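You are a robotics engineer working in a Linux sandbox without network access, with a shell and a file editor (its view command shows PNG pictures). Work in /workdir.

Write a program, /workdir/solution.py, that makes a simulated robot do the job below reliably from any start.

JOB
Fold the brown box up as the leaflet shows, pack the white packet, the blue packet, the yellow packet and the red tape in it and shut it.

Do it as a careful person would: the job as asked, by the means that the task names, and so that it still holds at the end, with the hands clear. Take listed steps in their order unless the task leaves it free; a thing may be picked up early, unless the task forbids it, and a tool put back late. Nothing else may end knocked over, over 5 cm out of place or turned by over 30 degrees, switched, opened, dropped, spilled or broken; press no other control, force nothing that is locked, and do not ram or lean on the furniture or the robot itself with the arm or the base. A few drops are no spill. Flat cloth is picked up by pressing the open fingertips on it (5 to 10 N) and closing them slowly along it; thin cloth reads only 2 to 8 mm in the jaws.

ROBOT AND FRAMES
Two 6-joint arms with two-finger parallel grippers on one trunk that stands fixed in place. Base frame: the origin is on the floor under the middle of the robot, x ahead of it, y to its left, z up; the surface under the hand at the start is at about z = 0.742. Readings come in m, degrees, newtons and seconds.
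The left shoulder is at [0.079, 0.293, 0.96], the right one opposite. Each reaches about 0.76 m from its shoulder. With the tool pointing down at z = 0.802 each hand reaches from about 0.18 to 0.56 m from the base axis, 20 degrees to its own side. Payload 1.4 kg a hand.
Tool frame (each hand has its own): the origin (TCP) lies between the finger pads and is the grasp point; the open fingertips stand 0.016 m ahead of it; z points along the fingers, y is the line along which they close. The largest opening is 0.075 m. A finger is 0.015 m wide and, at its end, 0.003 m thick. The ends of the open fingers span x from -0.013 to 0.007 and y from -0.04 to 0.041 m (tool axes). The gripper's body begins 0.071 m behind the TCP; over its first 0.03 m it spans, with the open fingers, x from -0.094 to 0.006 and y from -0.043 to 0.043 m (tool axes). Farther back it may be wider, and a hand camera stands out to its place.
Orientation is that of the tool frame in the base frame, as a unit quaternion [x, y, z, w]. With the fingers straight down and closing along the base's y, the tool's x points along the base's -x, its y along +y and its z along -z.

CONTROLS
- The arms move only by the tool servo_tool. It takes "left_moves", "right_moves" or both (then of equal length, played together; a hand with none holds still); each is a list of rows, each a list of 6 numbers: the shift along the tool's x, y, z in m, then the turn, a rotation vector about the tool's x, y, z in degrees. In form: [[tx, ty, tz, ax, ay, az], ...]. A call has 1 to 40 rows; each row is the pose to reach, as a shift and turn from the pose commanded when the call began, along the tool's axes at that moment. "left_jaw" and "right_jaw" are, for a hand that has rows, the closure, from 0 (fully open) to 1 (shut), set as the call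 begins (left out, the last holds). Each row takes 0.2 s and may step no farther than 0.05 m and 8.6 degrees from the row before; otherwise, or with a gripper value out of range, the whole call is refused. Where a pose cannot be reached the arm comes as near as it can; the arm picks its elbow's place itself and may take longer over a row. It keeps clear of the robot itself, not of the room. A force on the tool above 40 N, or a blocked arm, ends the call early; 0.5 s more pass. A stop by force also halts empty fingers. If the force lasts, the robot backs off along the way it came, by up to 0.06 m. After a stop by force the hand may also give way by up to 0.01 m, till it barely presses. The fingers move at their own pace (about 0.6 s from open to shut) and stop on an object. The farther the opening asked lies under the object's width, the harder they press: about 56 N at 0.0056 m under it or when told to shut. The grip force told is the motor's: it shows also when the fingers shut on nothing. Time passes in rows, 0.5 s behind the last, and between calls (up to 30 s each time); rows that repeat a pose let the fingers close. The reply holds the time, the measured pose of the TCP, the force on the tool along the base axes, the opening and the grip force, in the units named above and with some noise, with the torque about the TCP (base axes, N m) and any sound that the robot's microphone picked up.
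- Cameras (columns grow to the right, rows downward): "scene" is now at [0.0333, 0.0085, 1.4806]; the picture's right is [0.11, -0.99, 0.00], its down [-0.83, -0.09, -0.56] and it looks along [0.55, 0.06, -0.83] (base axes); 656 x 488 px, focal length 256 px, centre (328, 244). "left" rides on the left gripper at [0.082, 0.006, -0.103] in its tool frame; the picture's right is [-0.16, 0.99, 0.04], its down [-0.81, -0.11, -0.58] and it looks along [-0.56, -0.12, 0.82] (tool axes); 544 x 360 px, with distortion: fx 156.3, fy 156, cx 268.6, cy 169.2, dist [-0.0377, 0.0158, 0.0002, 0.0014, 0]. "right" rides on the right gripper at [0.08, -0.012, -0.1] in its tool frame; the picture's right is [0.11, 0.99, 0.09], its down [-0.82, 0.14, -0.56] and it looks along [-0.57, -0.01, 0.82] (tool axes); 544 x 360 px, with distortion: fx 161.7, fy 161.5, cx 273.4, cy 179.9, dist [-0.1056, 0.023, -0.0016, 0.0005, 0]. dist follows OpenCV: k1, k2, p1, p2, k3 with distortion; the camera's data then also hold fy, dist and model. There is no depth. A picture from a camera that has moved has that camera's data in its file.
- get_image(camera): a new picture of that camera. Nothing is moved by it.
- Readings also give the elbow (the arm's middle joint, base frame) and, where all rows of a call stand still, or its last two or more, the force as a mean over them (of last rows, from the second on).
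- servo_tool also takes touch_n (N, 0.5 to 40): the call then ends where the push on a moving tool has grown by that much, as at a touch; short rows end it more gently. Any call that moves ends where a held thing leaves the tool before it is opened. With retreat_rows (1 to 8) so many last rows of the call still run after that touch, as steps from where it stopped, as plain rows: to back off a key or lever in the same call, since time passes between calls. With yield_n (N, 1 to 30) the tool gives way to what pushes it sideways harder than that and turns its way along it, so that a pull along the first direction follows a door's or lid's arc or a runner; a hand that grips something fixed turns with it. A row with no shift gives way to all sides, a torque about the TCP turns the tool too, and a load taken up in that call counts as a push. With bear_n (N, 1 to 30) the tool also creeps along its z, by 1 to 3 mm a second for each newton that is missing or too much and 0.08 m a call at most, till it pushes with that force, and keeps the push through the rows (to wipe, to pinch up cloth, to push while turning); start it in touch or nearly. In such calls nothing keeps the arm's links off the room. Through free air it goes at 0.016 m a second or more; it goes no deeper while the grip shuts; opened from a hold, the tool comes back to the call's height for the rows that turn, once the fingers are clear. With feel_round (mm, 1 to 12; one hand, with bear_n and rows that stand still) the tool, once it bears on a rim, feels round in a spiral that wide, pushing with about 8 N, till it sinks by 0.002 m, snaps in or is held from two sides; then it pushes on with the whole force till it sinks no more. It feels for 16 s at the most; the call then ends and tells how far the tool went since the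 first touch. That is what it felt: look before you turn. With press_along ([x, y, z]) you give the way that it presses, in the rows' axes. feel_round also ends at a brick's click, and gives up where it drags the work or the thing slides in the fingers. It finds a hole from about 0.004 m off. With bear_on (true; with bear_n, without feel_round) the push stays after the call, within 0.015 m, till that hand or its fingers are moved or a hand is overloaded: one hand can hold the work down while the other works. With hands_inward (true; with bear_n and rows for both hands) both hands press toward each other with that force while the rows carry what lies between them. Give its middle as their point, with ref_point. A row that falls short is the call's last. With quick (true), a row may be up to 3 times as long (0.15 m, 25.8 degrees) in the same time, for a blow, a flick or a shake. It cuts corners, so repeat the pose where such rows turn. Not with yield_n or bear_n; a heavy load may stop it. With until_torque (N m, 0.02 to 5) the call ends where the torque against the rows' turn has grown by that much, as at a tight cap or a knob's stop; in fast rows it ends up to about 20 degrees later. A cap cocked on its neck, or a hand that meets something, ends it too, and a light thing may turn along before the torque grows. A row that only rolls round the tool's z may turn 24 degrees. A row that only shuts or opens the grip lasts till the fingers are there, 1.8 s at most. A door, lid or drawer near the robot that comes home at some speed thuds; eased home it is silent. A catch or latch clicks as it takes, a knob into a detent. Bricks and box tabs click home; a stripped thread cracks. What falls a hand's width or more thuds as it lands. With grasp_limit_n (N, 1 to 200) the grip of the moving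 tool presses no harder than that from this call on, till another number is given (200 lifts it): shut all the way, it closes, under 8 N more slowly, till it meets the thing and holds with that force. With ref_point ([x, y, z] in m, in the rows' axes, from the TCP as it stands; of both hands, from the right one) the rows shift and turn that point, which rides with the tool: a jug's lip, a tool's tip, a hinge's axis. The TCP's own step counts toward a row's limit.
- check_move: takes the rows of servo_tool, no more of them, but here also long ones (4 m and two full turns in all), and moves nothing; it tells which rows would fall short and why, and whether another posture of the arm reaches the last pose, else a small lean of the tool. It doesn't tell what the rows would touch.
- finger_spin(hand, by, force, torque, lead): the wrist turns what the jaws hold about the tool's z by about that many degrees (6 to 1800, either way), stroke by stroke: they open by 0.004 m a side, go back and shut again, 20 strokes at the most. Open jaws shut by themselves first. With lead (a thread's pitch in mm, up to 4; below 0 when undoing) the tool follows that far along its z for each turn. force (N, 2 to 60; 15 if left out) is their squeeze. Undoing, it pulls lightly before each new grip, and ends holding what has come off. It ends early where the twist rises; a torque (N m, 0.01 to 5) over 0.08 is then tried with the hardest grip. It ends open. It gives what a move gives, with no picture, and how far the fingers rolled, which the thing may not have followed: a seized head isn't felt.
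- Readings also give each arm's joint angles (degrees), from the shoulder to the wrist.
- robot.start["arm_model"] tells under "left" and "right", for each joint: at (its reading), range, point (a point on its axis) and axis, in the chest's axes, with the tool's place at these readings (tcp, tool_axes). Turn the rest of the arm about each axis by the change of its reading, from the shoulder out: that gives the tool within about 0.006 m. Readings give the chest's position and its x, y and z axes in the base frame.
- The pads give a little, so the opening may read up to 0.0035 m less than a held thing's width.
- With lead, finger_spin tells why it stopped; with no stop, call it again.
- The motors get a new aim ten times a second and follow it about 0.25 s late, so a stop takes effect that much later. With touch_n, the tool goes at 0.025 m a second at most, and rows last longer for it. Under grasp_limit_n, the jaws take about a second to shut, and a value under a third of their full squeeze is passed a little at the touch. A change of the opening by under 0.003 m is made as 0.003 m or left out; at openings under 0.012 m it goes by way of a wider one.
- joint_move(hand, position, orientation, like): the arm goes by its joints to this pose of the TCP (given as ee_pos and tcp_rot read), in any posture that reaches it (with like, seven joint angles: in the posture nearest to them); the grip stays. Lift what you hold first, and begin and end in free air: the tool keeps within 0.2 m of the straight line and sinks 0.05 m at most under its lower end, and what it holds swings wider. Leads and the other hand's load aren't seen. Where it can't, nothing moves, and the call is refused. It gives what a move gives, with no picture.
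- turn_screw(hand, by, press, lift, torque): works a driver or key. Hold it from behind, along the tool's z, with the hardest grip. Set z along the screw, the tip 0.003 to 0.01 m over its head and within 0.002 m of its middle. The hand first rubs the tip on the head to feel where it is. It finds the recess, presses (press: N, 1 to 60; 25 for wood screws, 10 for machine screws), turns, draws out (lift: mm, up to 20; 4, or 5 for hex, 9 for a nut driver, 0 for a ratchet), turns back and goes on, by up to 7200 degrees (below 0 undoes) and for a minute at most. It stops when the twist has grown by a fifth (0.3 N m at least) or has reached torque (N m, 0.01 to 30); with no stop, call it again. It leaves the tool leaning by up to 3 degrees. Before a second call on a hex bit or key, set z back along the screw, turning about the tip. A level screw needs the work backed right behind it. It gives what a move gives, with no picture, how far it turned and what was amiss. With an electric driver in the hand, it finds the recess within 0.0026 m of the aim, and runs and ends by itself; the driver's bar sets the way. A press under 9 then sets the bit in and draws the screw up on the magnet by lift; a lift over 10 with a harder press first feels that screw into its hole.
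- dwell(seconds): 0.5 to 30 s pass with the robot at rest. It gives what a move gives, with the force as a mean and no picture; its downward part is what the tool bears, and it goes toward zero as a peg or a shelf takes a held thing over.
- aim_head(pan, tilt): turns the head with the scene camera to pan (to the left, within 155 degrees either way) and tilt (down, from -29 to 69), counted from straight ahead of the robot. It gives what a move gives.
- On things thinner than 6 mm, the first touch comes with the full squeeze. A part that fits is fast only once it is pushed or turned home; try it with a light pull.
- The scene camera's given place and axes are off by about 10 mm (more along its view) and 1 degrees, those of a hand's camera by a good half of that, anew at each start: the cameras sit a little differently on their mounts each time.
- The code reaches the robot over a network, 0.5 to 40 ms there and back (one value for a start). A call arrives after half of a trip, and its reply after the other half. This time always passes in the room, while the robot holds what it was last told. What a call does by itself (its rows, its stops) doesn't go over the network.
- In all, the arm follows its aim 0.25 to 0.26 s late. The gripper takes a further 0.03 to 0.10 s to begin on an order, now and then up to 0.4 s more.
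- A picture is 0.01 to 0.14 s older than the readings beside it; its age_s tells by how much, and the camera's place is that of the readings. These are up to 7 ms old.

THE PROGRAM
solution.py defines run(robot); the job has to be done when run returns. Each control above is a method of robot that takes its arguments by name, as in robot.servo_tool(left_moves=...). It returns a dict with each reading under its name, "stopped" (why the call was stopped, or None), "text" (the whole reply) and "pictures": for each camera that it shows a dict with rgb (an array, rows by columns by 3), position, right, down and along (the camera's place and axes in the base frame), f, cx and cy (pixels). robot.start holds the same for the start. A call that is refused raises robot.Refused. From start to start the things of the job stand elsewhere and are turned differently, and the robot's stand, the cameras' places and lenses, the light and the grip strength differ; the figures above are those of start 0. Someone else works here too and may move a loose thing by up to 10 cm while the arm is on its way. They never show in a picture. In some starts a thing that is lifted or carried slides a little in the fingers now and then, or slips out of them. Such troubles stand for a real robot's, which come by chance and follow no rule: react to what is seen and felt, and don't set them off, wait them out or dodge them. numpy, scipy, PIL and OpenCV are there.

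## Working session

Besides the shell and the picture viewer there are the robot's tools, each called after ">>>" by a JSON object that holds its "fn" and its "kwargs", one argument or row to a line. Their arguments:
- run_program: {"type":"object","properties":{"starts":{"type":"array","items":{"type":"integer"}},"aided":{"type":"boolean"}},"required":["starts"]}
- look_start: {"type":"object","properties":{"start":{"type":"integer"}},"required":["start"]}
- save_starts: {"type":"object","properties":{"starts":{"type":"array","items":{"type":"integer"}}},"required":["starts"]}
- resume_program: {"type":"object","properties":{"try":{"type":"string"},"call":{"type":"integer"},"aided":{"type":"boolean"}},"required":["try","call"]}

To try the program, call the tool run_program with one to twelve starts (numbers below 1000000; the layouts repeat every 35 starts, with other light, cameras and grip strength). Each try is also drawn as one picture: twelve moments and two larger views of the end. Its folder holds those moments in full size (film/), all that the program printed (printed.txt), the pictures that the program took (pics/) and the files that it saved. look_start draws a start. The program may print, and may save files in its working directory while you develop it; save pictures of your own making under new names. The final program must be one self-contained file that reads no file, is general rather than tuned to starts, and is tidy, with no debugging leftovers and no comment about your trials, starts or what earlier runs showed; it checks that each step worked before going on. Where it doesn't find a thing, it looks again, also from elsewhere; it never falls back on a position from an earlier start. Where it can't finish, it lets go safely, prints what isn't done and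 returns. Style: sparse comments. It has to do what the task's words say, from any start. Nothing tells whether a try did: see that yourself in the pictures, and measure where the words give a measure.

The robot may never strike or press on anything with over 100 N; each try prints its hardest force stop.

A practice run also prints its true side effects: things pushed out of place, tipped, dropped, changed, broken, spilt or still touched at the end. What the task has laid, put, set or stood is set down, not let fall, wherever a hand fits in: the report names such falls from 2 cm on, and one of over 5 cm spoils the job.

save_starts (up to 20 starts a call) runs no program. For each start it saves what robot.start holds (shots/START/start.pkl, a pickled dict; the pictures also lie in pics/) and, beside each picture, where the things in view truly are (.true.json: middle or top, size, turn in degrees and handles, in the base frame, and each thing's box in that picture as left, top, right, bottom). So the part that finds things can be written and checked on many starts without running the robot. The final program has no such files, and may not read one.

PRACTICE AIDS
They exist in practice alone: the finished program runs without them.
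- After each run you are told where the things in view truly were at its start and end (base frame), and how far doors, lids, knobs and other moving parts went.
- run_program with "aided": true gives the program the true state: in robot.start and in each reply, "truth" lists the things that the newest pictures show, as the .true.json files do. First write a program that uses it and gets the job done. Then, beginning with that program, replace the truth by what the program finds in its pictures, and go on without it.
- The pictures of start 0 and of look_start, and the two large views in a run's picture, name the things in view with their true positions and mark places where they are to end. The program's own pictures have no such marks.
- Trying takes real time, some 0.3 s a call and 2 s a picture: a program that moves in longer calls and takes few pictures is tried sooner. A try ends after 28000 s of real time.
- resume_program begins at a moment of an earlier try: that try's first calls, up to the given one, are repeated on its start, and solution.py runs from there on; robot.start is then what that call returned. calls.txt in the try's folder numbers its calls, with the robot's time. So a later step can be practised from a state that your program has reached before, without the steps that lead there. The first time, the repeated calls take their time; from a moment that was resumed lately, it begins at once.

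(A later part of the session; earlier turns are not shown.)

```bash
cd /workdir; ls; ls dev; wc -l dev/*.py
```

```text
dev
pics
runs
shots
solution.py
start0
view
arm.py
arm0.py
b.sh
body.py
build.py
cal1.pkl
cal1.py
cal2.py
cal3.py
cal4.pkl
cam.py
carton.py
dbg.py
fold.py
geo.py
kin.py
last.sh
mont.py
plan.py
rig0.py
show.py
t1.py
t2.py
t3.py
t4.py
t5.py
t6.py
t7.py
t8.py
t9.py
vis0.py
x1.py
x2.py
x3.py
x4.py
x_cal.py
  121 dev/arm.py
   51 dev/arm0.py
   58 dev/body.py
    7 dev/build.py
   72 dev/cal1.py
   45 dev/cal2.py
   37 dev/cal3.py
   11 dev/cam.py
   86 dev/carton.py
   84 dev/dbg.py
  171 dev/fold.py
   20 dev/geo.py
   77 dev/kin.py
    8 dev/mont.py
  177 dev/plan.py
  158 dev/rig0.py
   15 dev/show.py
   23 dev/t1.py
   29 dev/t2.py
   14 dev/t3.py
    9 dev/t4.py
   13 dev/t5.py
   16 dev/t6.py
   14 dev/t7.py
   34 dev/t8.py
   34 dev/t9.py
  158 dev/vis0.py
   33 dev/x1.py
   22 dev/x2.py
   19 dev/x3.py
    8 dev/x4.py
   48 dev/x_cal.py
 1672 total
```

```bash
cd /workdir/dev; cat kin.py arm.py body.py carton.py
```

```text
from itertools import product

import cv2
import numpy as np
from scipy import ndimage
from scipy.optimize import least_squares
from scipy.spatial import ConvexHull
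from scipy.spatial.distance import cdist
from scipy.spatial.transform import Rotation

MM = 0.001
EX, EY, UP = np.eye(3)


class Failed(Exception):
    pass


# ---------------------------------------------------------------- geometry


def unit(v):
    v = np.asarray(v, float)
    return v / np.maximum(np.linalg.norm(v, axis=-1, keepdims=True), 1e-12)


def sind(degrees):
    return np.sin(np.radians(degrees))


def cosd(degrees):
    return np.cos(np.radians(degrees))


def turn(vector):
    """Rotation matrix of a rotation vector in degrees."""
    return cv2.Rodrigues(np.radians(np.asarray(vector, float)))[0]


def turn_vector(matrix):
    return Rotation.from_matrix(matrix).as_rotvec(degrees=True)


def frame(position=(0, 0, 0), axes=np.eye(3)):
    pose = np.eye(4)
    pose[:3, :3], pose[:3, 3] = axes, position
    return pose


def invert(pose):
    return frame(-pose[:3, :3].T @ pose[:3, 3], pose[:3, :3].T)


def apply(pose, points):
    return np.asarray(points, float) @ pose[:3, :3].T + pose[:3, 3]


def about(point, axis, degrees):
    """The motion that turns about a line."""
    axes = turn(np.asarray(axis, float) * degrees)
    return frame(point - axes @ point, axes)


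def nudge(six):
    """A small motion, from three shifts in mm and three turns in degrees."""
    return frame(np.asarray(six[:3]) * MM, turn(six[3:6]))


def blend(a, b, share):
    spin = turn_vector(a[:3, :3].T @ b[:3, :3])
    return frame(a[:3, 3] + share * (b[:3, 3] - a[:3, 3]), a[:3, :3] @ turn(share * spin))


def gap(a, b):
    """Distance (m) and angle (degrees) between two poses."""
    cosine = (np.trace(a[:3, :3].T @ b[:3, :3]) - 1) / 2
    return np.linalg.norm(a[:3, 3] - b[:3, 3]), np.degrees(np.arccos(np.clip(cosine, -1, 1)))
from kin import *

# ---------------------------------------------------------------- arms

JOINTS = [0, 1, 3, 4, 5, 6]
SQUARE = np.array([0.0, 0.0, 90.0, 90.0, 90.0, 0.0])
STRAIGHTEST = 32.0
DOWN = np.diag([-1.0, 1.0, -1.0])
TIP = frame([0, 0, 0.016])
SAG = np.array([0, 0.07, 0.02, 0.5, 0.5, 0.5])  # degrees per N m
SOFTNESS = np.degrees(1 / np.array([80.0, 80, 80, 10, 10, 10]))
FRICTION = np.array([0.17, 0.38, 0.26, 0.2, 0.2, 0.2])  # degrees of lag


class Arm:
    """One arm with its calibration. Its poses are those of the point between the fingertips."""

    def __init__(self, name, model, chest):
        self.name = name
        self.range = np.array(model["range"])[JOINTS]
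        self.range[2, 0] = STRAIGHTEST
        self.points, self.axes = [], []
        pose = frame(chest)
        for j, angle in zip(JOINTS, SQUARE):
            point, axis = np.array(model["point"][j]), unit(model["axis"][j])
            self.points.append(apply(pose, point))
            self.axes.append(np.round(pose[:3, :3] @ axis))
            pose = pose @ about(point, axis, angle - model["at"][j])
        tool_axes = np.round(pose[:3, :3] @ np.array(model["tool_axes"]).T)
        self.tool = frame(apply(pose, model["tcp"]), tool_axes) @ TIP
        self.wrist = np.array([*self.points[3][:2], self.points[4][2]])
        self.offsets, self.foot, self.mount = np.zeros(6), np.eye(4), np.eye(4)
        self.shift = np.zeros(3)
        self.aim = self.read = self.goal = None
        self.push, self.lead = np.zeros(6), np.zeros(6)
        self.opening, self.force = 0.075, np.zeros(3)

    def links(self, angles):
        poses, pose = [], np.eye(4)
        for point, axis, angle in zip(self.points, self.axes, angles - SQUARE):
            pose = pose @ about(point, axis, angle)
            poses.append(pose)
        return poses

    def forward(self, angles):
        return self.links(angles)[-1] @ self.tool

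    def inverse(self, pose):
        """Joint angles for a pose, and their least distance from a limit."""
        foot, shoulder, elbow, fore = self.points[:4]
        motion = pose @ invert(self.tool)
        wrist = apply(motion, self.wrist) - foot
        heading = np.arctan2(wrist[1], wrist[0])
        m = turn(-np.degrees(heading) * UP) @ motion[:3, :3]
        pitch, roll = np.arctan2(m[0, 2], m[2, 2]), np.arctan2(m[1, 0], m[1, 1])
        lean = -np.arcsin(np.clip(m[1, 2], -1, 1))
        drop = fore[2] - self.wrist[2]
        out = np.hypot(*wrist[:2]) + drop * np.sin(pitch) - (shoulder - foot)[0]
        high = wrist[2] + drop * np.cos(pitch) - (shoulder - foot)[2]
        upper, lower = np.linalg.norm(elbow - shoulder), np.linalg.norm(fore - elbow)
        cosine = (out ** 2 + high ** 2 - upper ** 2 - lower ** 2) / (2 * upper * lower)
        bend = np.arccos(np.clip(cosine, -1, 1))
        first = np.arctan2(out, high) - np.arctan2(lower * np.sin(bend), upper + lower * np.cos(bend))
        second = bend + np.arctan2((fore - elbow)[2], (fore - elbow)[0])
        angles = np.degrees([heading * self.axes[0][2], first, second, np.pi + pitch - first - second,
                             np.pi / 2 + lean * self.axes[4][0], roll * self.axes[5][2]])
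        return angles, self.margin(angles) - 200 * max(cosine - 1, 0)

    def margin(self, angles):
        return min(np.min(angles - self.range[:, 0]), np.min(self.range[:, 1] - angles))

    def sag(self, angles):
        links, p = self.links(angles), self.points
        middles = [p[0], (p[1] + p[2]) / 2, (p[2] + p[3]) / 2, p[3] + [0.02, 0, -0.05], self.wrist,
                   self.wrist + [-0.01, 0, -0.08]]
        weights = 9.8 * np.array([0, 1.4, 1.0, 0.45, 0.35, 0.6])
        places = np.array([apply(link, middle) for link, middle in zip(links, middles)])
        torques = np.zeros(6)
        for j, link in enumerate(links):
            lever, axis = weights[j:] @ (places[j:] - apply(link, p[j])), link[:3, :3] @ self.axes[j]
            torques[j] = lever[0] * axis[1] - lever[1] * axis[0]
        return SAG * torques

    def base(self, angles):
        """The readings' error as a whole. Its shift dwindles as the arm gets straight."""
        outward = abs(self.shift @ turn(angles[0] * self.axes[0])[:, 0]) / MM
        return frame(self.shift * min(1, 0.415 * max(angles[2] - 14, 1) / max(outward, 0.1))) @ self.foot

    def to_true(self, read, push=np.zeros(6)):
        angles = self.inverse(read)[0]
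        give = SAG * self.torques(angles, push) if np.any(push) else 0
        return self.base(angles) @ self.forward(angles + self.offsets + self.sag(angles) - give)

    def solve(self, pose):
        """The links' true angles for a pose, and their distance from a limit."""
        angles = self.inverse(frame(-self.shift) @ pose)[0]
        for _ in range(2):
            angles, margin = self.inverse(invert(self.base(angles)) @ pose)
        return angles, min(margin, self.margin(angles - self.offsets))

    def torques(self, angles, push):
        links = self.links(angles)
        tip = (links[-1] @ self.tool)[:3, 3]
        return np.array([(np.cross(tip - apply(link, point), push[:3]) + push[3:]) @ link[:3, :3] @ axis
                         for link, point, axis in zip(links, self.points, self.axes)])

    def motors(self, pose, push=np.zeros(6)):
        """The motors' angles for a pose, and what must be added to them to push with a force."""
        angles = self.solve(pose)[0]
        give = self.torques(angles, push) * (SOFTNESS + SAG) if np.any(push) else 0
        return angles - self.offsets - self.sag(angles), give

    def lack(self):
        """The push that the fingertips lack to be at their goal."""
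        angles = self.solve(self.goal)[0]
        levers = np.array([self.torques(angles, way) for way in np.eye(6)[:3]])
        return np.r_[np.linalg.solve(levers * np.radians(SOFTNESS) @ levers.T, (self.goal - self.pose)[:3, 3]), 0, 0, 0]

    @property
    def pose(self):
        return self.to_true(self.read, self.push)
from arm import *

# ---------------------------------------------------------------- the robot's shape


def corners(xs, ys, zs):
    return np.array([[x, y, z] for x in xs for y in ys for z in zs], float)


FINGER = np.vstack([corners((-7.5, 7.5), (0, 3), [0]), corners((-60, 7.5), (0, 22), [-72])]) * MM
PALM = np.vstack([corners((-94, 7), (-48, 48), (-87, -112)), corners((-88, 7), (-22, 22), [-70])]) * MM
KNUCKLE = np.vstack([corners((-44, 7.5), (0, 17), [-48]), corners((-90, 7.5), (0, 26), (-70, -87))]) * MM
CAMERA = np.vstack([corners((66, 100), (-20, 20), (-104, -140)), corners([0], (-12, 12), (-125, -150))]) * MM
PLATE = np.array([[-0.06, -0.4, 0.875], [0.12, 0.4, 0.895]])


class Solid:
    def __init__(self, points):
        self.points, self.planes = points, np.unique(ConvexHull(points).equations.round(6), axis=0)

    def distance(self, points):
        return np.min((points @ self.planes[:, :3].T + self.planes[:, 3]).max(1), initial=1)


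JAW_PARTS, HAND_PARTS = [Solid(FINGER), Solid(KNUCKLE)], [Solid(PALM), Solid(CAMERA)]


class Shape:
    """An arm in one posture: its hand as convex solids, the rest as a chain of balls."""

    RADII = np.r_[[0.042] * 7, [0.04] * 7, [0.036] * 6]

    def __init__(self, arm, angles, opening, base=np.eye(4)):
        links = base @ np.array(arm.links(angles))
        self.pose, self.opening = links[5] @ arm.tool, opening
        shoulder, elbow, fore = (apply(links[j], arm.points[j]) for j in (1, 2, 3))
        wrist, palm = apply(links[3], arm.wrist), apply(self.pose, [-0.044, 0, -0.135])
        self.balls = np.vstack([np.linspace(shoulder, elbow, 7),
                                np.linspace(apply(links[2], arm.points[2] + [0.03, 0, 0.055]), fore, 7),
                                np.linspace(wrist, palm, 3), apply(links[3], arm.wrist + [[0, 0, 0.035], [0.035, 0, 0], [0.03, 0, 0.04]])])
        jaw = np.vstack([FINGER, KNUCKLE]) + EY * opening / 2
        self.corners = apply(self.pose, np.vstack([jaw[:4], jaw[:4] * [1, -1, 1], jaw[4:], jaw[4:] * [1, -1, 1], PALM, CAMERA]))

    def distance(self, points, fingers=True):
        local = apply(invert(self.pose), points)
        local = local[np.linalg.norm(local - [0, 0, -0.08], axis=1) < 0.18]
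        folded = np.c_[local[:, 0], np.abs(local[:, 1]) - self.opening / 2, local[:, 2]]
        return min(*(part.distance(local) for part in HAND_PARTS), *(part.distance(folded) for part in JAW_PARTS[not fingers:]),
                   np.min(cdist(points, self.balls) - self.RADII, initial=1))

    def from_block(self, block):
        def away(points):
            return np.linalg.norm(points - np.clip(points, *block), axis=1)
        return min(away(self.corners).min(), (away(self.balls) - self.RADII)[2:].min())

    def from_arm(self, other):
        return min(self.distance(other.corners), other.distance(self.corners),
                   self.distance(other.balls) - 0.04, other.distance(self.balls) - 0.04)
from body import *

# ---------------------------------------------------------------- the box

CARD = 3.0


def mirrored(half):
    return np.vstack([half, (np.array(half) * [-1, 1])[::-1]])


def rim(polygon, step=5):
    """Points (mm) along a counter-clockwise polygon, with the directions of its edges."""
    points, ways = [], []
    for a, b in zip(polygon, np.roll(polygon, -1, 0)):
        count = int(np.linalg.norm(b - a) / step)
        for k in range(count if count > 1 else 0):
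            points.append([*(a + (b - a) * (k + 0.5) / count), 0])
            ways.append([*unit(b - a), 0])
    return np.array(points), np.array(ways)


class Panel:
    """A part of the blank, in mm as it lies flat. Its hinge's frame has x along the crease and y out into the panel."""

    def __init__(self, parent, crease, out, outline):
        self.parent, self.outline = parent, np.array(outline, float)
        self.hinge = frame(np.r_[crease, 0] * MM, np.stack([np.cross(out, UP), out, UP], 1))
        self.length = np.max((self.outline - crease) @ out[:2])
        edges = np.roll(self.outline, -1, 0) - self.outline
        normals = unit(edges[:, ::-1] * [1, -1])
        self.lines = np.c_[normals, -(normals * self.outline).sum(1)]
        grid = corners(*(np.arange(a, b, 12) for a, b in zip(self.outline.min(0), self.outline.max(0))), [0])
        self.points = np.vstack([rim(self.outline, 8)[0], np.c_[self.outline, 0 * edges[:, 0]],
                                 grid[self.outside(grid) < -5]]) * MM

    def outside(self, points):
        return (points[..., :2] @ self.lines[:, :2].T + self.lines[:, 2]).max(-1)


def cut_blank():
    panels = {
        "floor": Panel(None, (0, 0), EY, mirrored([[91.5, -96.6], [91.5, 96.6]])),
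        "front wall": Panel("floor", (0, -96.6), -EY, mirrored([[93, -147.7], [93, -96.6]])),
        "wall top": Panel("front wall", (0, -147.7), -EY, mirrored([[88.7, -154.3], [88.7, -147.7]])),
        "inner wall": Panel("wall top", (0, -154.3), -EY, mirrored([[86.3, -205], [88.7, -154.3]])),
        "back wall": Panel("floor", (0, 96.6), EY, mirrored([[92, 96.6], [92, 147.6]])),
        "lid": Panel("back wall", (0, 147.6), EY, mirrored([[87.5, 147.6], [87.5, 330]])),
        "flap": Panel("lid", (0, 330), EY, mirrored([[83.5, 330], [71, 373]]))}
    for side, sign in (("right ", 1), ("left ", -1)):
        for name, parent, crease, out, outline in (
                ("side", "floor", (91.5, 0), EX, [[91.5, -93], [142.5, -93], [142.5, 93], [91.5, 93]]),
                ("front ear", side + "side", (118, -93), -EY, [[94.5, -154.5], [130, -154.5], [141, -133], [141, -93], [94.5, -93]]),
                ("back ear", side + "side", (118, 93), EY, [[94.5, 93], [141, 93], [141, 131], [130, 151], [94.5, 151]]),
                ("wing", "lid", (87.5, 253), EX, [[87.5, 152], [100, 157], [112, 168], [122, 182], [131, 200], [131, 307], [87.5, 323]])):
            flip = np.array([sign, 1])
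            panels[side + name] = Panel(parent, crease * flip, out * [sign, 1, 1], (outline * flip)[::sign])
    return panels


PANELS = cut_blank()


class Carton:
    """The box: the pose of its floor and the angles of its creases."""

    def __init__(self, pose, angles=None):
        self.pose, self.angles, self.frames = pose, {**dict.fromkeys(PANELS, 0.0), **(angles or {})}, {None: pose}
        for name, panel in PANELS.items():
            self.frames[name] = self.frames[panel.parent] @ about(panel.hinge[:3, 3], panel.hinge[:3, 0], self.angles[name])

    def bent(self, angles):
        return Carton(self.pose, {**self.angles, **angles})

    def moved(self, motion):
        return Carton(motion @ self.pose, self.angles)

    def crease(self, name):
        """A panel's hinge, length and angle. The two creases of the wall's top count as one."""
        panel = PANELS["wall top" if name == "inner wall" else name]
        hinge = self.frames[panel.parent] @ panel.hinge
        edge = apply(invert(hinge) @ self.frames[name] @ PANELS[name].hinge, PANELS[name].length * MM * EY) / MM
        return hinge, np.hypot(*edge[1:]), np.degrees(np.arctan2(-edge[1], edge[2])) + 90

    def cloud(self, names=PANELS):
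        return np.vstack([np.zeros((0, 3))] + [apply(self.frames[name], PANELS[name].points) for name in names])
```

```bash
cd /workdir/dev; cat vis0.py rig0.py
```

```text
from carton import *

# ---------------------------------------------------------------- pictures


class View:
    """A picture with its camera."""

    def __init__(self, picture):
        self.rgb = np.asarray(picture["rgb"], np.float32)
        self.focal = np.array([picture["f"], picture.get("fy", picture["f"])])
        self.centre = np.array([picture["cx"], picture["cy"]]) - 0.5
        self.dist = np.array(picture.get("dist", np.zeros(5)), float)
        u, _, v = np.linalg.svd(np.stack([picture["right"], picture["down"], picture["along"]], 1))
        self.given = self.pose = frame(picture["position"], u @ v)
        self.arm = self.hand = self.angles = None
        self.hidden = np.zeros(self.rgb.shape[:2], np.uint8)

    def pixels(self, local):
        depth = np.maximum(local[..., 2], 1e-3)
        x, y = local[..., 0] / depth, local[..., 1] / depth
        k1, k2, p1, p2, k3 = self.dist
        r = np.minimum(x * x + y * y, 9)
        scale = 1 + r * (k1 + r * (k2 + r * k3))
        return self.centre + self.focal * np.stack([x * scale + 2 * p1 * x * y + p2 * (r + 2 * x * x),
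                                                    y * scale + 2 * p2 * x * y + p1 * (r + 2 * y * y)], -1)

    def project(self, points):
        return self.pixels(apply(invert(self.pose), points))

    def shows(self, local, border=4):
        pixels = self.pixels(local)
        framed = np.all((pixels > border) & (pixels < np.array(self.rgb.shape[1::-1]) - border), -1)
        return framed & (local[..., 2] > 0.02) & (np.hypot(local[..., 0], local[..., 1]) < 2 * local[..., 2])


def sample(image, pixels):
    pixels = np.asarray(pixels, np.float32)
    if pixels.ndim == 2:
        return sample(image, pixels[None])[0]
    return cv2.remap(image, pixels[..., 0], pixels[..., 1], cv2.INTER_LINEAR, borderMode=cv2.BORDER_REPLICATE)


OUTLINE = mirrored([
    [32, -205], [34, -208], [66, -208], [68, -205], [86.3, -205], [88.7, -154.5], [130, -154.5], [141, -133],
    [141, -93], [142.5, -93], [142.5, 93], [141, 93], [141, 131], [130, 151], [88, 152], [100, 157], [112, 168],
    [122, 182], [131, 200], [131, 307], [88, 323], [83.5, 330], [71, 373]])


def top_view(view, height, x_range, y_range, step):
    xs, ys = np.meshgrid(np.arange(*x_range, step), np.arange(*y_range, step), indexing="ij")
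    points = np.stack([xs, ys, np.full_like(xs, height)], -1)
    return sample(view.rgb, view.project(points)), points


def search_blank(view, height):
    """The rough pose of the flat blank anywhere in the view, and how well its outline matches."""
    step = 0.004
    image, points = top_view(view, height, (-0.2, 1.1), (-0.95, 0.85), step)
    warmth = cv2.GaussianBlur((image[..., 0] - image[..., 2]) / (image.sum(2) + 30), (0, 0), 1.5)
    slope = np.stack(np.gradient(warmth), -1)
    slope /= np.linalg.norm(slope, axis=2, keepdims=True) + 0.01
    edge, ways = rim(OUTLINE, 8)
    middle, best = np.array([0, 80, 0]), (-1, None)
    for yaw in range(0, 360, 2):
        axes = turn(yaw * UP)
        cells = np.round((edge - middle) @ axes.T * MM / step).astype(int) + 80
        score = sum(slope[i:i - 161, j:j - 161] @ inward[:2].astype(np.float32)
                    for (i, j, _), inward in zip(cells, np.cross(UP, ways) @ axes.T)) / len(cells)
        i, j = np.unravel_index(score.argmax(), score.shape)
        if score[i, j] > best[0]:
            best = score[i, j], frame(points[i + 80, j + 80] - axes @ middle * MM, axes)
    return best[1], best[0]


def trace_blank(view, box, reaches):
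    """Fits the flat blank's outline. Gives its pose in the camera's frame with the covariance, or None."""
    pose = invert(view.pose) @ box
    inner = apply(pose, [[x, y, 0] for x in np.linspace(-0.06, 0.06, 9) for y in np.linspace(-0.15, 0.3, 30)])
    if view.shows(inner).sum() < 20:
        return None
    colours = sample(view.rgb, view.pixels(inner[view.shows(inner)]))
    card = np.median(colours[colours.sum(1) >= 0.6 * np.percentile(colours.sum(1), 85)], 0)
    warmth = (view.rgb[..., 0] - view.rgb[..., 2]) / max(card[0] - card[2], 20)
    points, ways = rim(OUTLINE)
    points = (points + 1.5 * UP) * MM
    for reach in reaches:
        local = apply(pose, points)
        pixels = view.pixels(local)
        along = unit(view.pixels(apply(pose, points + ways * MM)) - pixels)
        normals = along[:, ::-1] * [-1, 1]
        steps = np.arange(-reach - 2, reach + 2.1, 0.5)
        lines = pixels[:, None] + steps[:, None] * normals[:, None]
        profile = sum(sample(warmth, lines + k * along[:, None]) for k in (-1, 0, 1)) / 3
        fall = -2 * ndimage.gaussian_filter1d(profile, 1.5, axis=1, order=1)
        peak, row = fall[:, 4:-4].argmax(1) + 4, np.arange(len(points))
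        before, top, after = fall[row, peak - 1], fall[row, peak], fall[row, peak + 1]
        shift = steps[peak] + 0.25 * np.clip((before - after) / (before - 2 * top + after - 1e-9), -2, 2)
        found = pixels + shift[:, None] * normals
        good = view.shows(local) & (top > 0.1) & (top >= before) & (top >= after) & (sample(view.hidden, found) == 0)
        if good.sum() < 60:
            return None
        trace = points[good], found[good], normals[good]
        fit = least_squares(lambda x: np.r_[misfit(view, nudge(x) @ pose, trace), x[:3] * reach * 0.03],
                            np.zeros(6), loss="cauchy", f_scale=max(reach / 6, 0.4))
        pose = nudge(fit.x) @ pose
    close = np.abs(misfit(view, pose, trace)) < 0.7
    if close.sum() < max(60, 0.6 * (view.shows(local) & (sample(view.hidden, pixels) == 0)).sum()):
        return None
    slopes = np.stack([misfit(view, nudge(0.1 * e) @ pose, trace) - misfit(view, pose, trace) for e in np.eye(6)], 1)
    return pose, np.linalg.inv(100 * slopes[close].T @ slopes[close])


def misfit(view, pose, trace):
    points, found, normals = trace
    return ((view.pixels(apply(pose, points)) - found) * normals).sum(1)


def six(pose):
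    return np.r_[pose[:3, 3] / MM, turn_vector(pose[:3, :3])]


PLAY = np.array([0.12, 0.06, 0.06, 0.15, 0.15, 0.2])


def calibrate(arms, box, traced):
    """Fits the arms' errors, the cameras' mounts and the blank's pose to the traced views."""
    arm_spread = [0.6, 0.6, 0.5, 3, 2, 4, 3, 4, 9, 0.4, 0.3, 0.3, 20, 20, 10, 0.3, 0.6, 0.05]
    spread = np.array(2 * arm_spread + [8, 8, 18, 1, 1, 1] + [40, 40, 15, 5])

    def camera(view, head, play=0):
        arm = view.arm
        if arm is None:
            return view.given @ head
        return arm.base(view.angles) @ arm.forward(view.angles + arm.offsets + play) @ arm.bracket @ arm.mount

    weights = []
    for view, (_, doubt) in traced:
        still = camera(view, np.eye(4))
        moves = np.array([six(invert(camera(view, np.eye(4), play)) @ still) for play in np.diag(PLAY)])
        weights.append(np.linalg.cholesky(np.linalg.inv(doubt + moves.T @ moves)).T)

    def misses(x):
        x = x * spread
        for arm, part in zip(arms, (x[:18], x[18:36])):
            foot = frame(arm.points[0] - 0.03 * UP)
            arm.offsets, arm.mount, arm.shift = part[:6], nudge(part[6:12]), part[12:15] * MM
            arm.foot = foot @ frame(axes=turn(part[15:] - 0.65 * EY)) @ invert(foot)
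        head, place = nudge(x[36:42]), box @ nudge([*x[42:45], 0, 0, x[45]])
        return head, place, np.array([weight @ six(invert(camera(view, head)) @ place @ invert(seen))
                                      for weight, (view, (seen, _)) in zip(weights, traced)])

    def residuals(x):
        seen, homes = misses(x)[2].ravel(), [frame([0.35, arm.points[0][1], 0.85], DOWN) for arm in arms]
        return np.concatenate([seen, x] + [(arm.to_true(home) - home)[:3, 3] / 0.006 for arm, home in zip(arms, homes)])

    x = least_squares(residuals, np.zeros(len(spread)), loss="soft_l1", f_scale=3).x
    return *misses(x), x * spread
from vis0 import *

# ---------------------------------------------------------------- robot

SEEN_FINGER = np.array([[3, 0, 0], [-4, 0, 0], [3, 3, 0], [-4, 3, 0], [8, 0, -70], [8, 34, -70], [-35, 0, -70], [-35, 28, -70], [5, 5, -90], [-60, 0, -90]]) * MM
SEEN_PALM = np.array([[x, y, z] for x in (-94, 8) for y in (-48, 48) for z in (-85, -125)]) * MM


class Rig:
    def __init__(self, robot):
        self.robot = robot
        start = robot.start
        self.arms = [Arm(name, start["arm_model"][name], start["chest position"]) for name in ("left", "right")]
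        self.left, self.right = self.arms
        self.head = np.eye(4)
        self.note(start)
        for arm in self.arms:
            arm.aim = arm.goal = arm.read
            arm.bracket = invert(arm.read) @ View(start["pictures"][arm.name]).given

    def note(self, reply):
        for arm in self.arms:
            axes = Rotation.from_quat(reply[arm.name + "_tcp_rot"]).as_matrix()
            arm.read = frame(reply[arm.name + "_ee_pos"], axes) @ TIP
            arm.opening, arm.force = reply[arm.name + "_opening"], np.array(reply[arm.name + "_wrist_force"])
        return reply

    def look(self, arm=None):
        name = arm.name if arm else "scene"
        view = View(self.robot.get_image(camera=name)["pictures"][name])
        if arm is None:
            view.pose = view.given @ self.head
            return view
        read = view.given @ invert(arm.bracket)
        angles = arm.inverse(read)[0]
        view.arm, view.bracket, view.angles = arm, arm.bracket, angles + arm.sag(angles)
        view.pose = arm.to_true(read) @ arm.bracket @ arm.mount
        to_camera = invert(arm.bracket @ arm.mount)
        for body in (SEEN_PALM, SEEN_FINGER + EY * arm.opening / 2, (SEEN_FINGER + EY * arm.opening / 2) * [1, -1, 1]):
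            cv2.fillConvexPoly(view.hidden, cv2.convexHull(view.pixels(apply(to_camera, body)).astype(np.int32)), 1)
        view.hidden = cv2.dilate(view.hidden, np.ones((15, 15), np.uint8))
        return view

    def jump(self, arm, pose):
        tcp = arm.forward(arm.motors(pose)[0]) @ invert(TIP)
        self.note(self.robot.joint_move(hand=arm.name, position=tcp[:3, 3].tolist(),
                                        orientation=Rotation.from_matrix(tcp[:3, :3]).as_quat().tolist()))
        arm.aim, arm.goal = tcp @ TIP, pose

    def send(self, rows, jaws=None, **options):
        """Plays rows of motor-side poses."""
        count = max(len(r) for r in rows.values())
        rows = {arm: r + [r[-1]] * (count - len(r)) for arm, r in rows.items()}
        for first in range(0, count, 40):
            call = dict(options)
            for arm, poses in rows.items():
                steps = [TIP @ invert(arm.aim) @ pose @ invert(TIP) for pose in poses[first:first + 40]]
                call[arm.name + "_moves"] = [[*map(float, s[:3, 3]), *map(float, turn_vector(s[:3, :3]))] for s in steps]
                if jaws and arm in jaws:
                    call[arm.name + "_jaw"] = float(np.clip(1 - jaws[arm] / 0.075, 0, 1))
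            reply = self.note(self.robot.servo_tool(**call))
            short = reply["stopped"] or "out of reach" in reply["text"]
            for arm, poses in rows.items():
                arm.aim = poses[first:first + 40][-1]
                if short:
                    arm.aim, arm.goal, arm.push = arm.read, arm.pose, np.zeros(6)
            self.robot.moved(self, {a: p[first:first + 40] for a, p in rows.items()}, reply)
            if short:
                break
        return reply

    def move(self, paths, speed=0.08, jaws=None, wait=0, **options):
        """Moves the fingertips in straight lines. A path's entry is a pose, or a pose with the force to push with."""
        paths = {arm: [(arm.goal, arm.push)] + [w if isinstance(w, tuple) else (w, np.zeros(6))
                                                for w in (p if isinstance(p, list) else [p])] for arm, p in paths.items()}
        rows, last = {arm: [] for arm in paths}, {arm: arm.motors(arm.goal)[0] for arm in paths}
        for k in range(1, max(map(len, paths.values()))):
            legs = {arm: (*p[min(k - 1, len(p) - 1)], *p[min(k, len(p) - 1)]) for arm, p in paths.items()}
            count = int(1 + max(max(gap(a, b)[0] / (0.2 * speed), gap(a, b)[1] / 7 + np.linalg.norm(f - g) / 4)
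                                for a, f, b, g in legs.values()))
            for arm, (a, f, b, g) in legs.items():
                for share in np.arange(1, count + 1) / count:
                    arm.goal, arm.push = blend(a, b, share), f + share * (g - f)
                    angles, give = arm.motors(arm.goal, arm.push)
                    arm.lead, last[arm] = np.clip(arm.lead + 2 * (angles - last[arm]), -FRICTION, FRICTION), angles
                    rows[arm].append(arm.forward(angles + give + arm.lead))
        return self.send({arm: r + r[-1:] * wait for arm, r in rows.items()}, jaws, **options)

    def swing(self, arm, pose, route=(), opening=None):
        """Moves by the joints, through the postures of a route."""
        stops = [arm.inverse(arm.aim)[0], *(angles - arm.offsets for angles in route), arm.motors(pose)[0]]
        arm.goal, arm.push, arm.lead = pose, np.zeros(6), np.clip(stops[-1] - stops[-2], -FRICTION, FRICTION)
        stops[-1], rows = stops[-1] + arm.lead, []
        for a, b in zip(stops, stops[1:]):
            for count in range(1, 200):
                poses = [arm.forward(angles) for angles in np.linspace(a, b, count + 1)]
                if all(np.all(np.less(gap(p, q), (0.035, 8))) for p, q in zip(poses, poses[1:])):
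                    break
            rows += poses[1:] + poses[-1:]
        return self.send({arm: rows}, None if opening is None else {arm: opening})

    def settle(self, arm, pose, within=0.001, tries=3):
        for _ in range(tries):
            miss = pose[:3, 3] - arm.pose[:3, 3]
            if np.linalg.norm(miss) < within:
                break
            self.move({arm: frame(miss) @ arm.goal}, wait=1)

    def parked(self, arm):
        side = 1 if arm is self.left else -1
        return frame([0.2, 0.52 * side, 1.0], turn(UP * 55 * side) @ DOWN)

    def survey_poses(self, arm, box):
        """Poses that show the blank to the hand's camera with the joints set as differently as may be."""
        random, found = np.random.default_rng(0), []
        edge = apply(box, rim(OUTLINE, 15)[0] * MM)
        for _ in range(4000):
            place = apply(box, random.uniform([-0.1, -0.22, 0.09], [0.15, 0.3, 0.17]))
            heading = np.degrees(np.arctan2(*(place - arm.points[0])[1::-1]))
            pitch, lean, roll = random.uniform([-55, -40, -95], [15, 40, 95])
            pose = frame(place, turn(heading * UP) @ turn(pitch * EY) @ turn(lean * EX) @ turn(roll * UP) @ DOWN)
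            seen = apply(invert(pose @ arm.bracket), edge)
            x, y = (seen[:, :2] / np.maximum(seen[:, 2:], 1e-3)).T
            if np.mean((np.abs(x) < 1.5) & (y > -0.95) & (y < np.where(np.abs(x) > 0.9, 0.8, 0))) < 0.6:
                continue
            angles, margin = arm.inverse(pose)
            if margin > 6 and apply(pose, [-0.044, 0, -0.18])[0] > 0.2:
                found.append((angles / [20, 25, 30, 25, 25, 60], pose))
            if len(found) == 80:
                break
        chosen = found[:1]
        while len(chosen) < min(7, len(found)):
            chosen.append(max(found, key=lambda f: min(np.linalg.norm(f[0] - c[0]) for c in chosen)))
        return [pose for _, pose in sorted(chosen, key=lambda c: c[0][5])]

    def survey(self):
        for arm in self.arms:
            self.jump(arm, self.parked(arm))
        self.robot.aim_head(pan=-15, tilt=60)
        scene = self.look()
        box, score = search_blank(scene, 0.7435)
        views = [scene]
        for arm in self.arms:
            for pose in self.survey_poses(arm, box):
                self.swing(arm, pose)
                views.append(self.look(arm))
            self.swing(arm, self.parked(arm))
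        for reaches in ((30, 25, 16, 10, 6, 3, 2), (12, 6, 3, 2, 2)):
            traced = [(view, trace_blank(self.place(view), box, reaches if view.arm else (5, 3, 2))) for view in views]
            self.head, box, misses, x = calibrate(self.arms, box, [t for t in traced if t[1]])
        self.box, self.table = Carton(box), box[2, 3] - CARD / 2 * MM
        log('survey', sum(t[1] is not None for t in traced), np.abs(misses).max(), '\n', x[:18], '\n', x[18:36], '\n', x[36:42], box[:3, 3] * 1000, turn_vector(box[:3, :3]))

    def place(self, view):
        arm = view.arm
        view.pose = view.given @ self.head if arm is None else \
            arm.to_true(view.given @ invert(arm.bracket)) @ arm.bracket @ arm.mount
        return view
```

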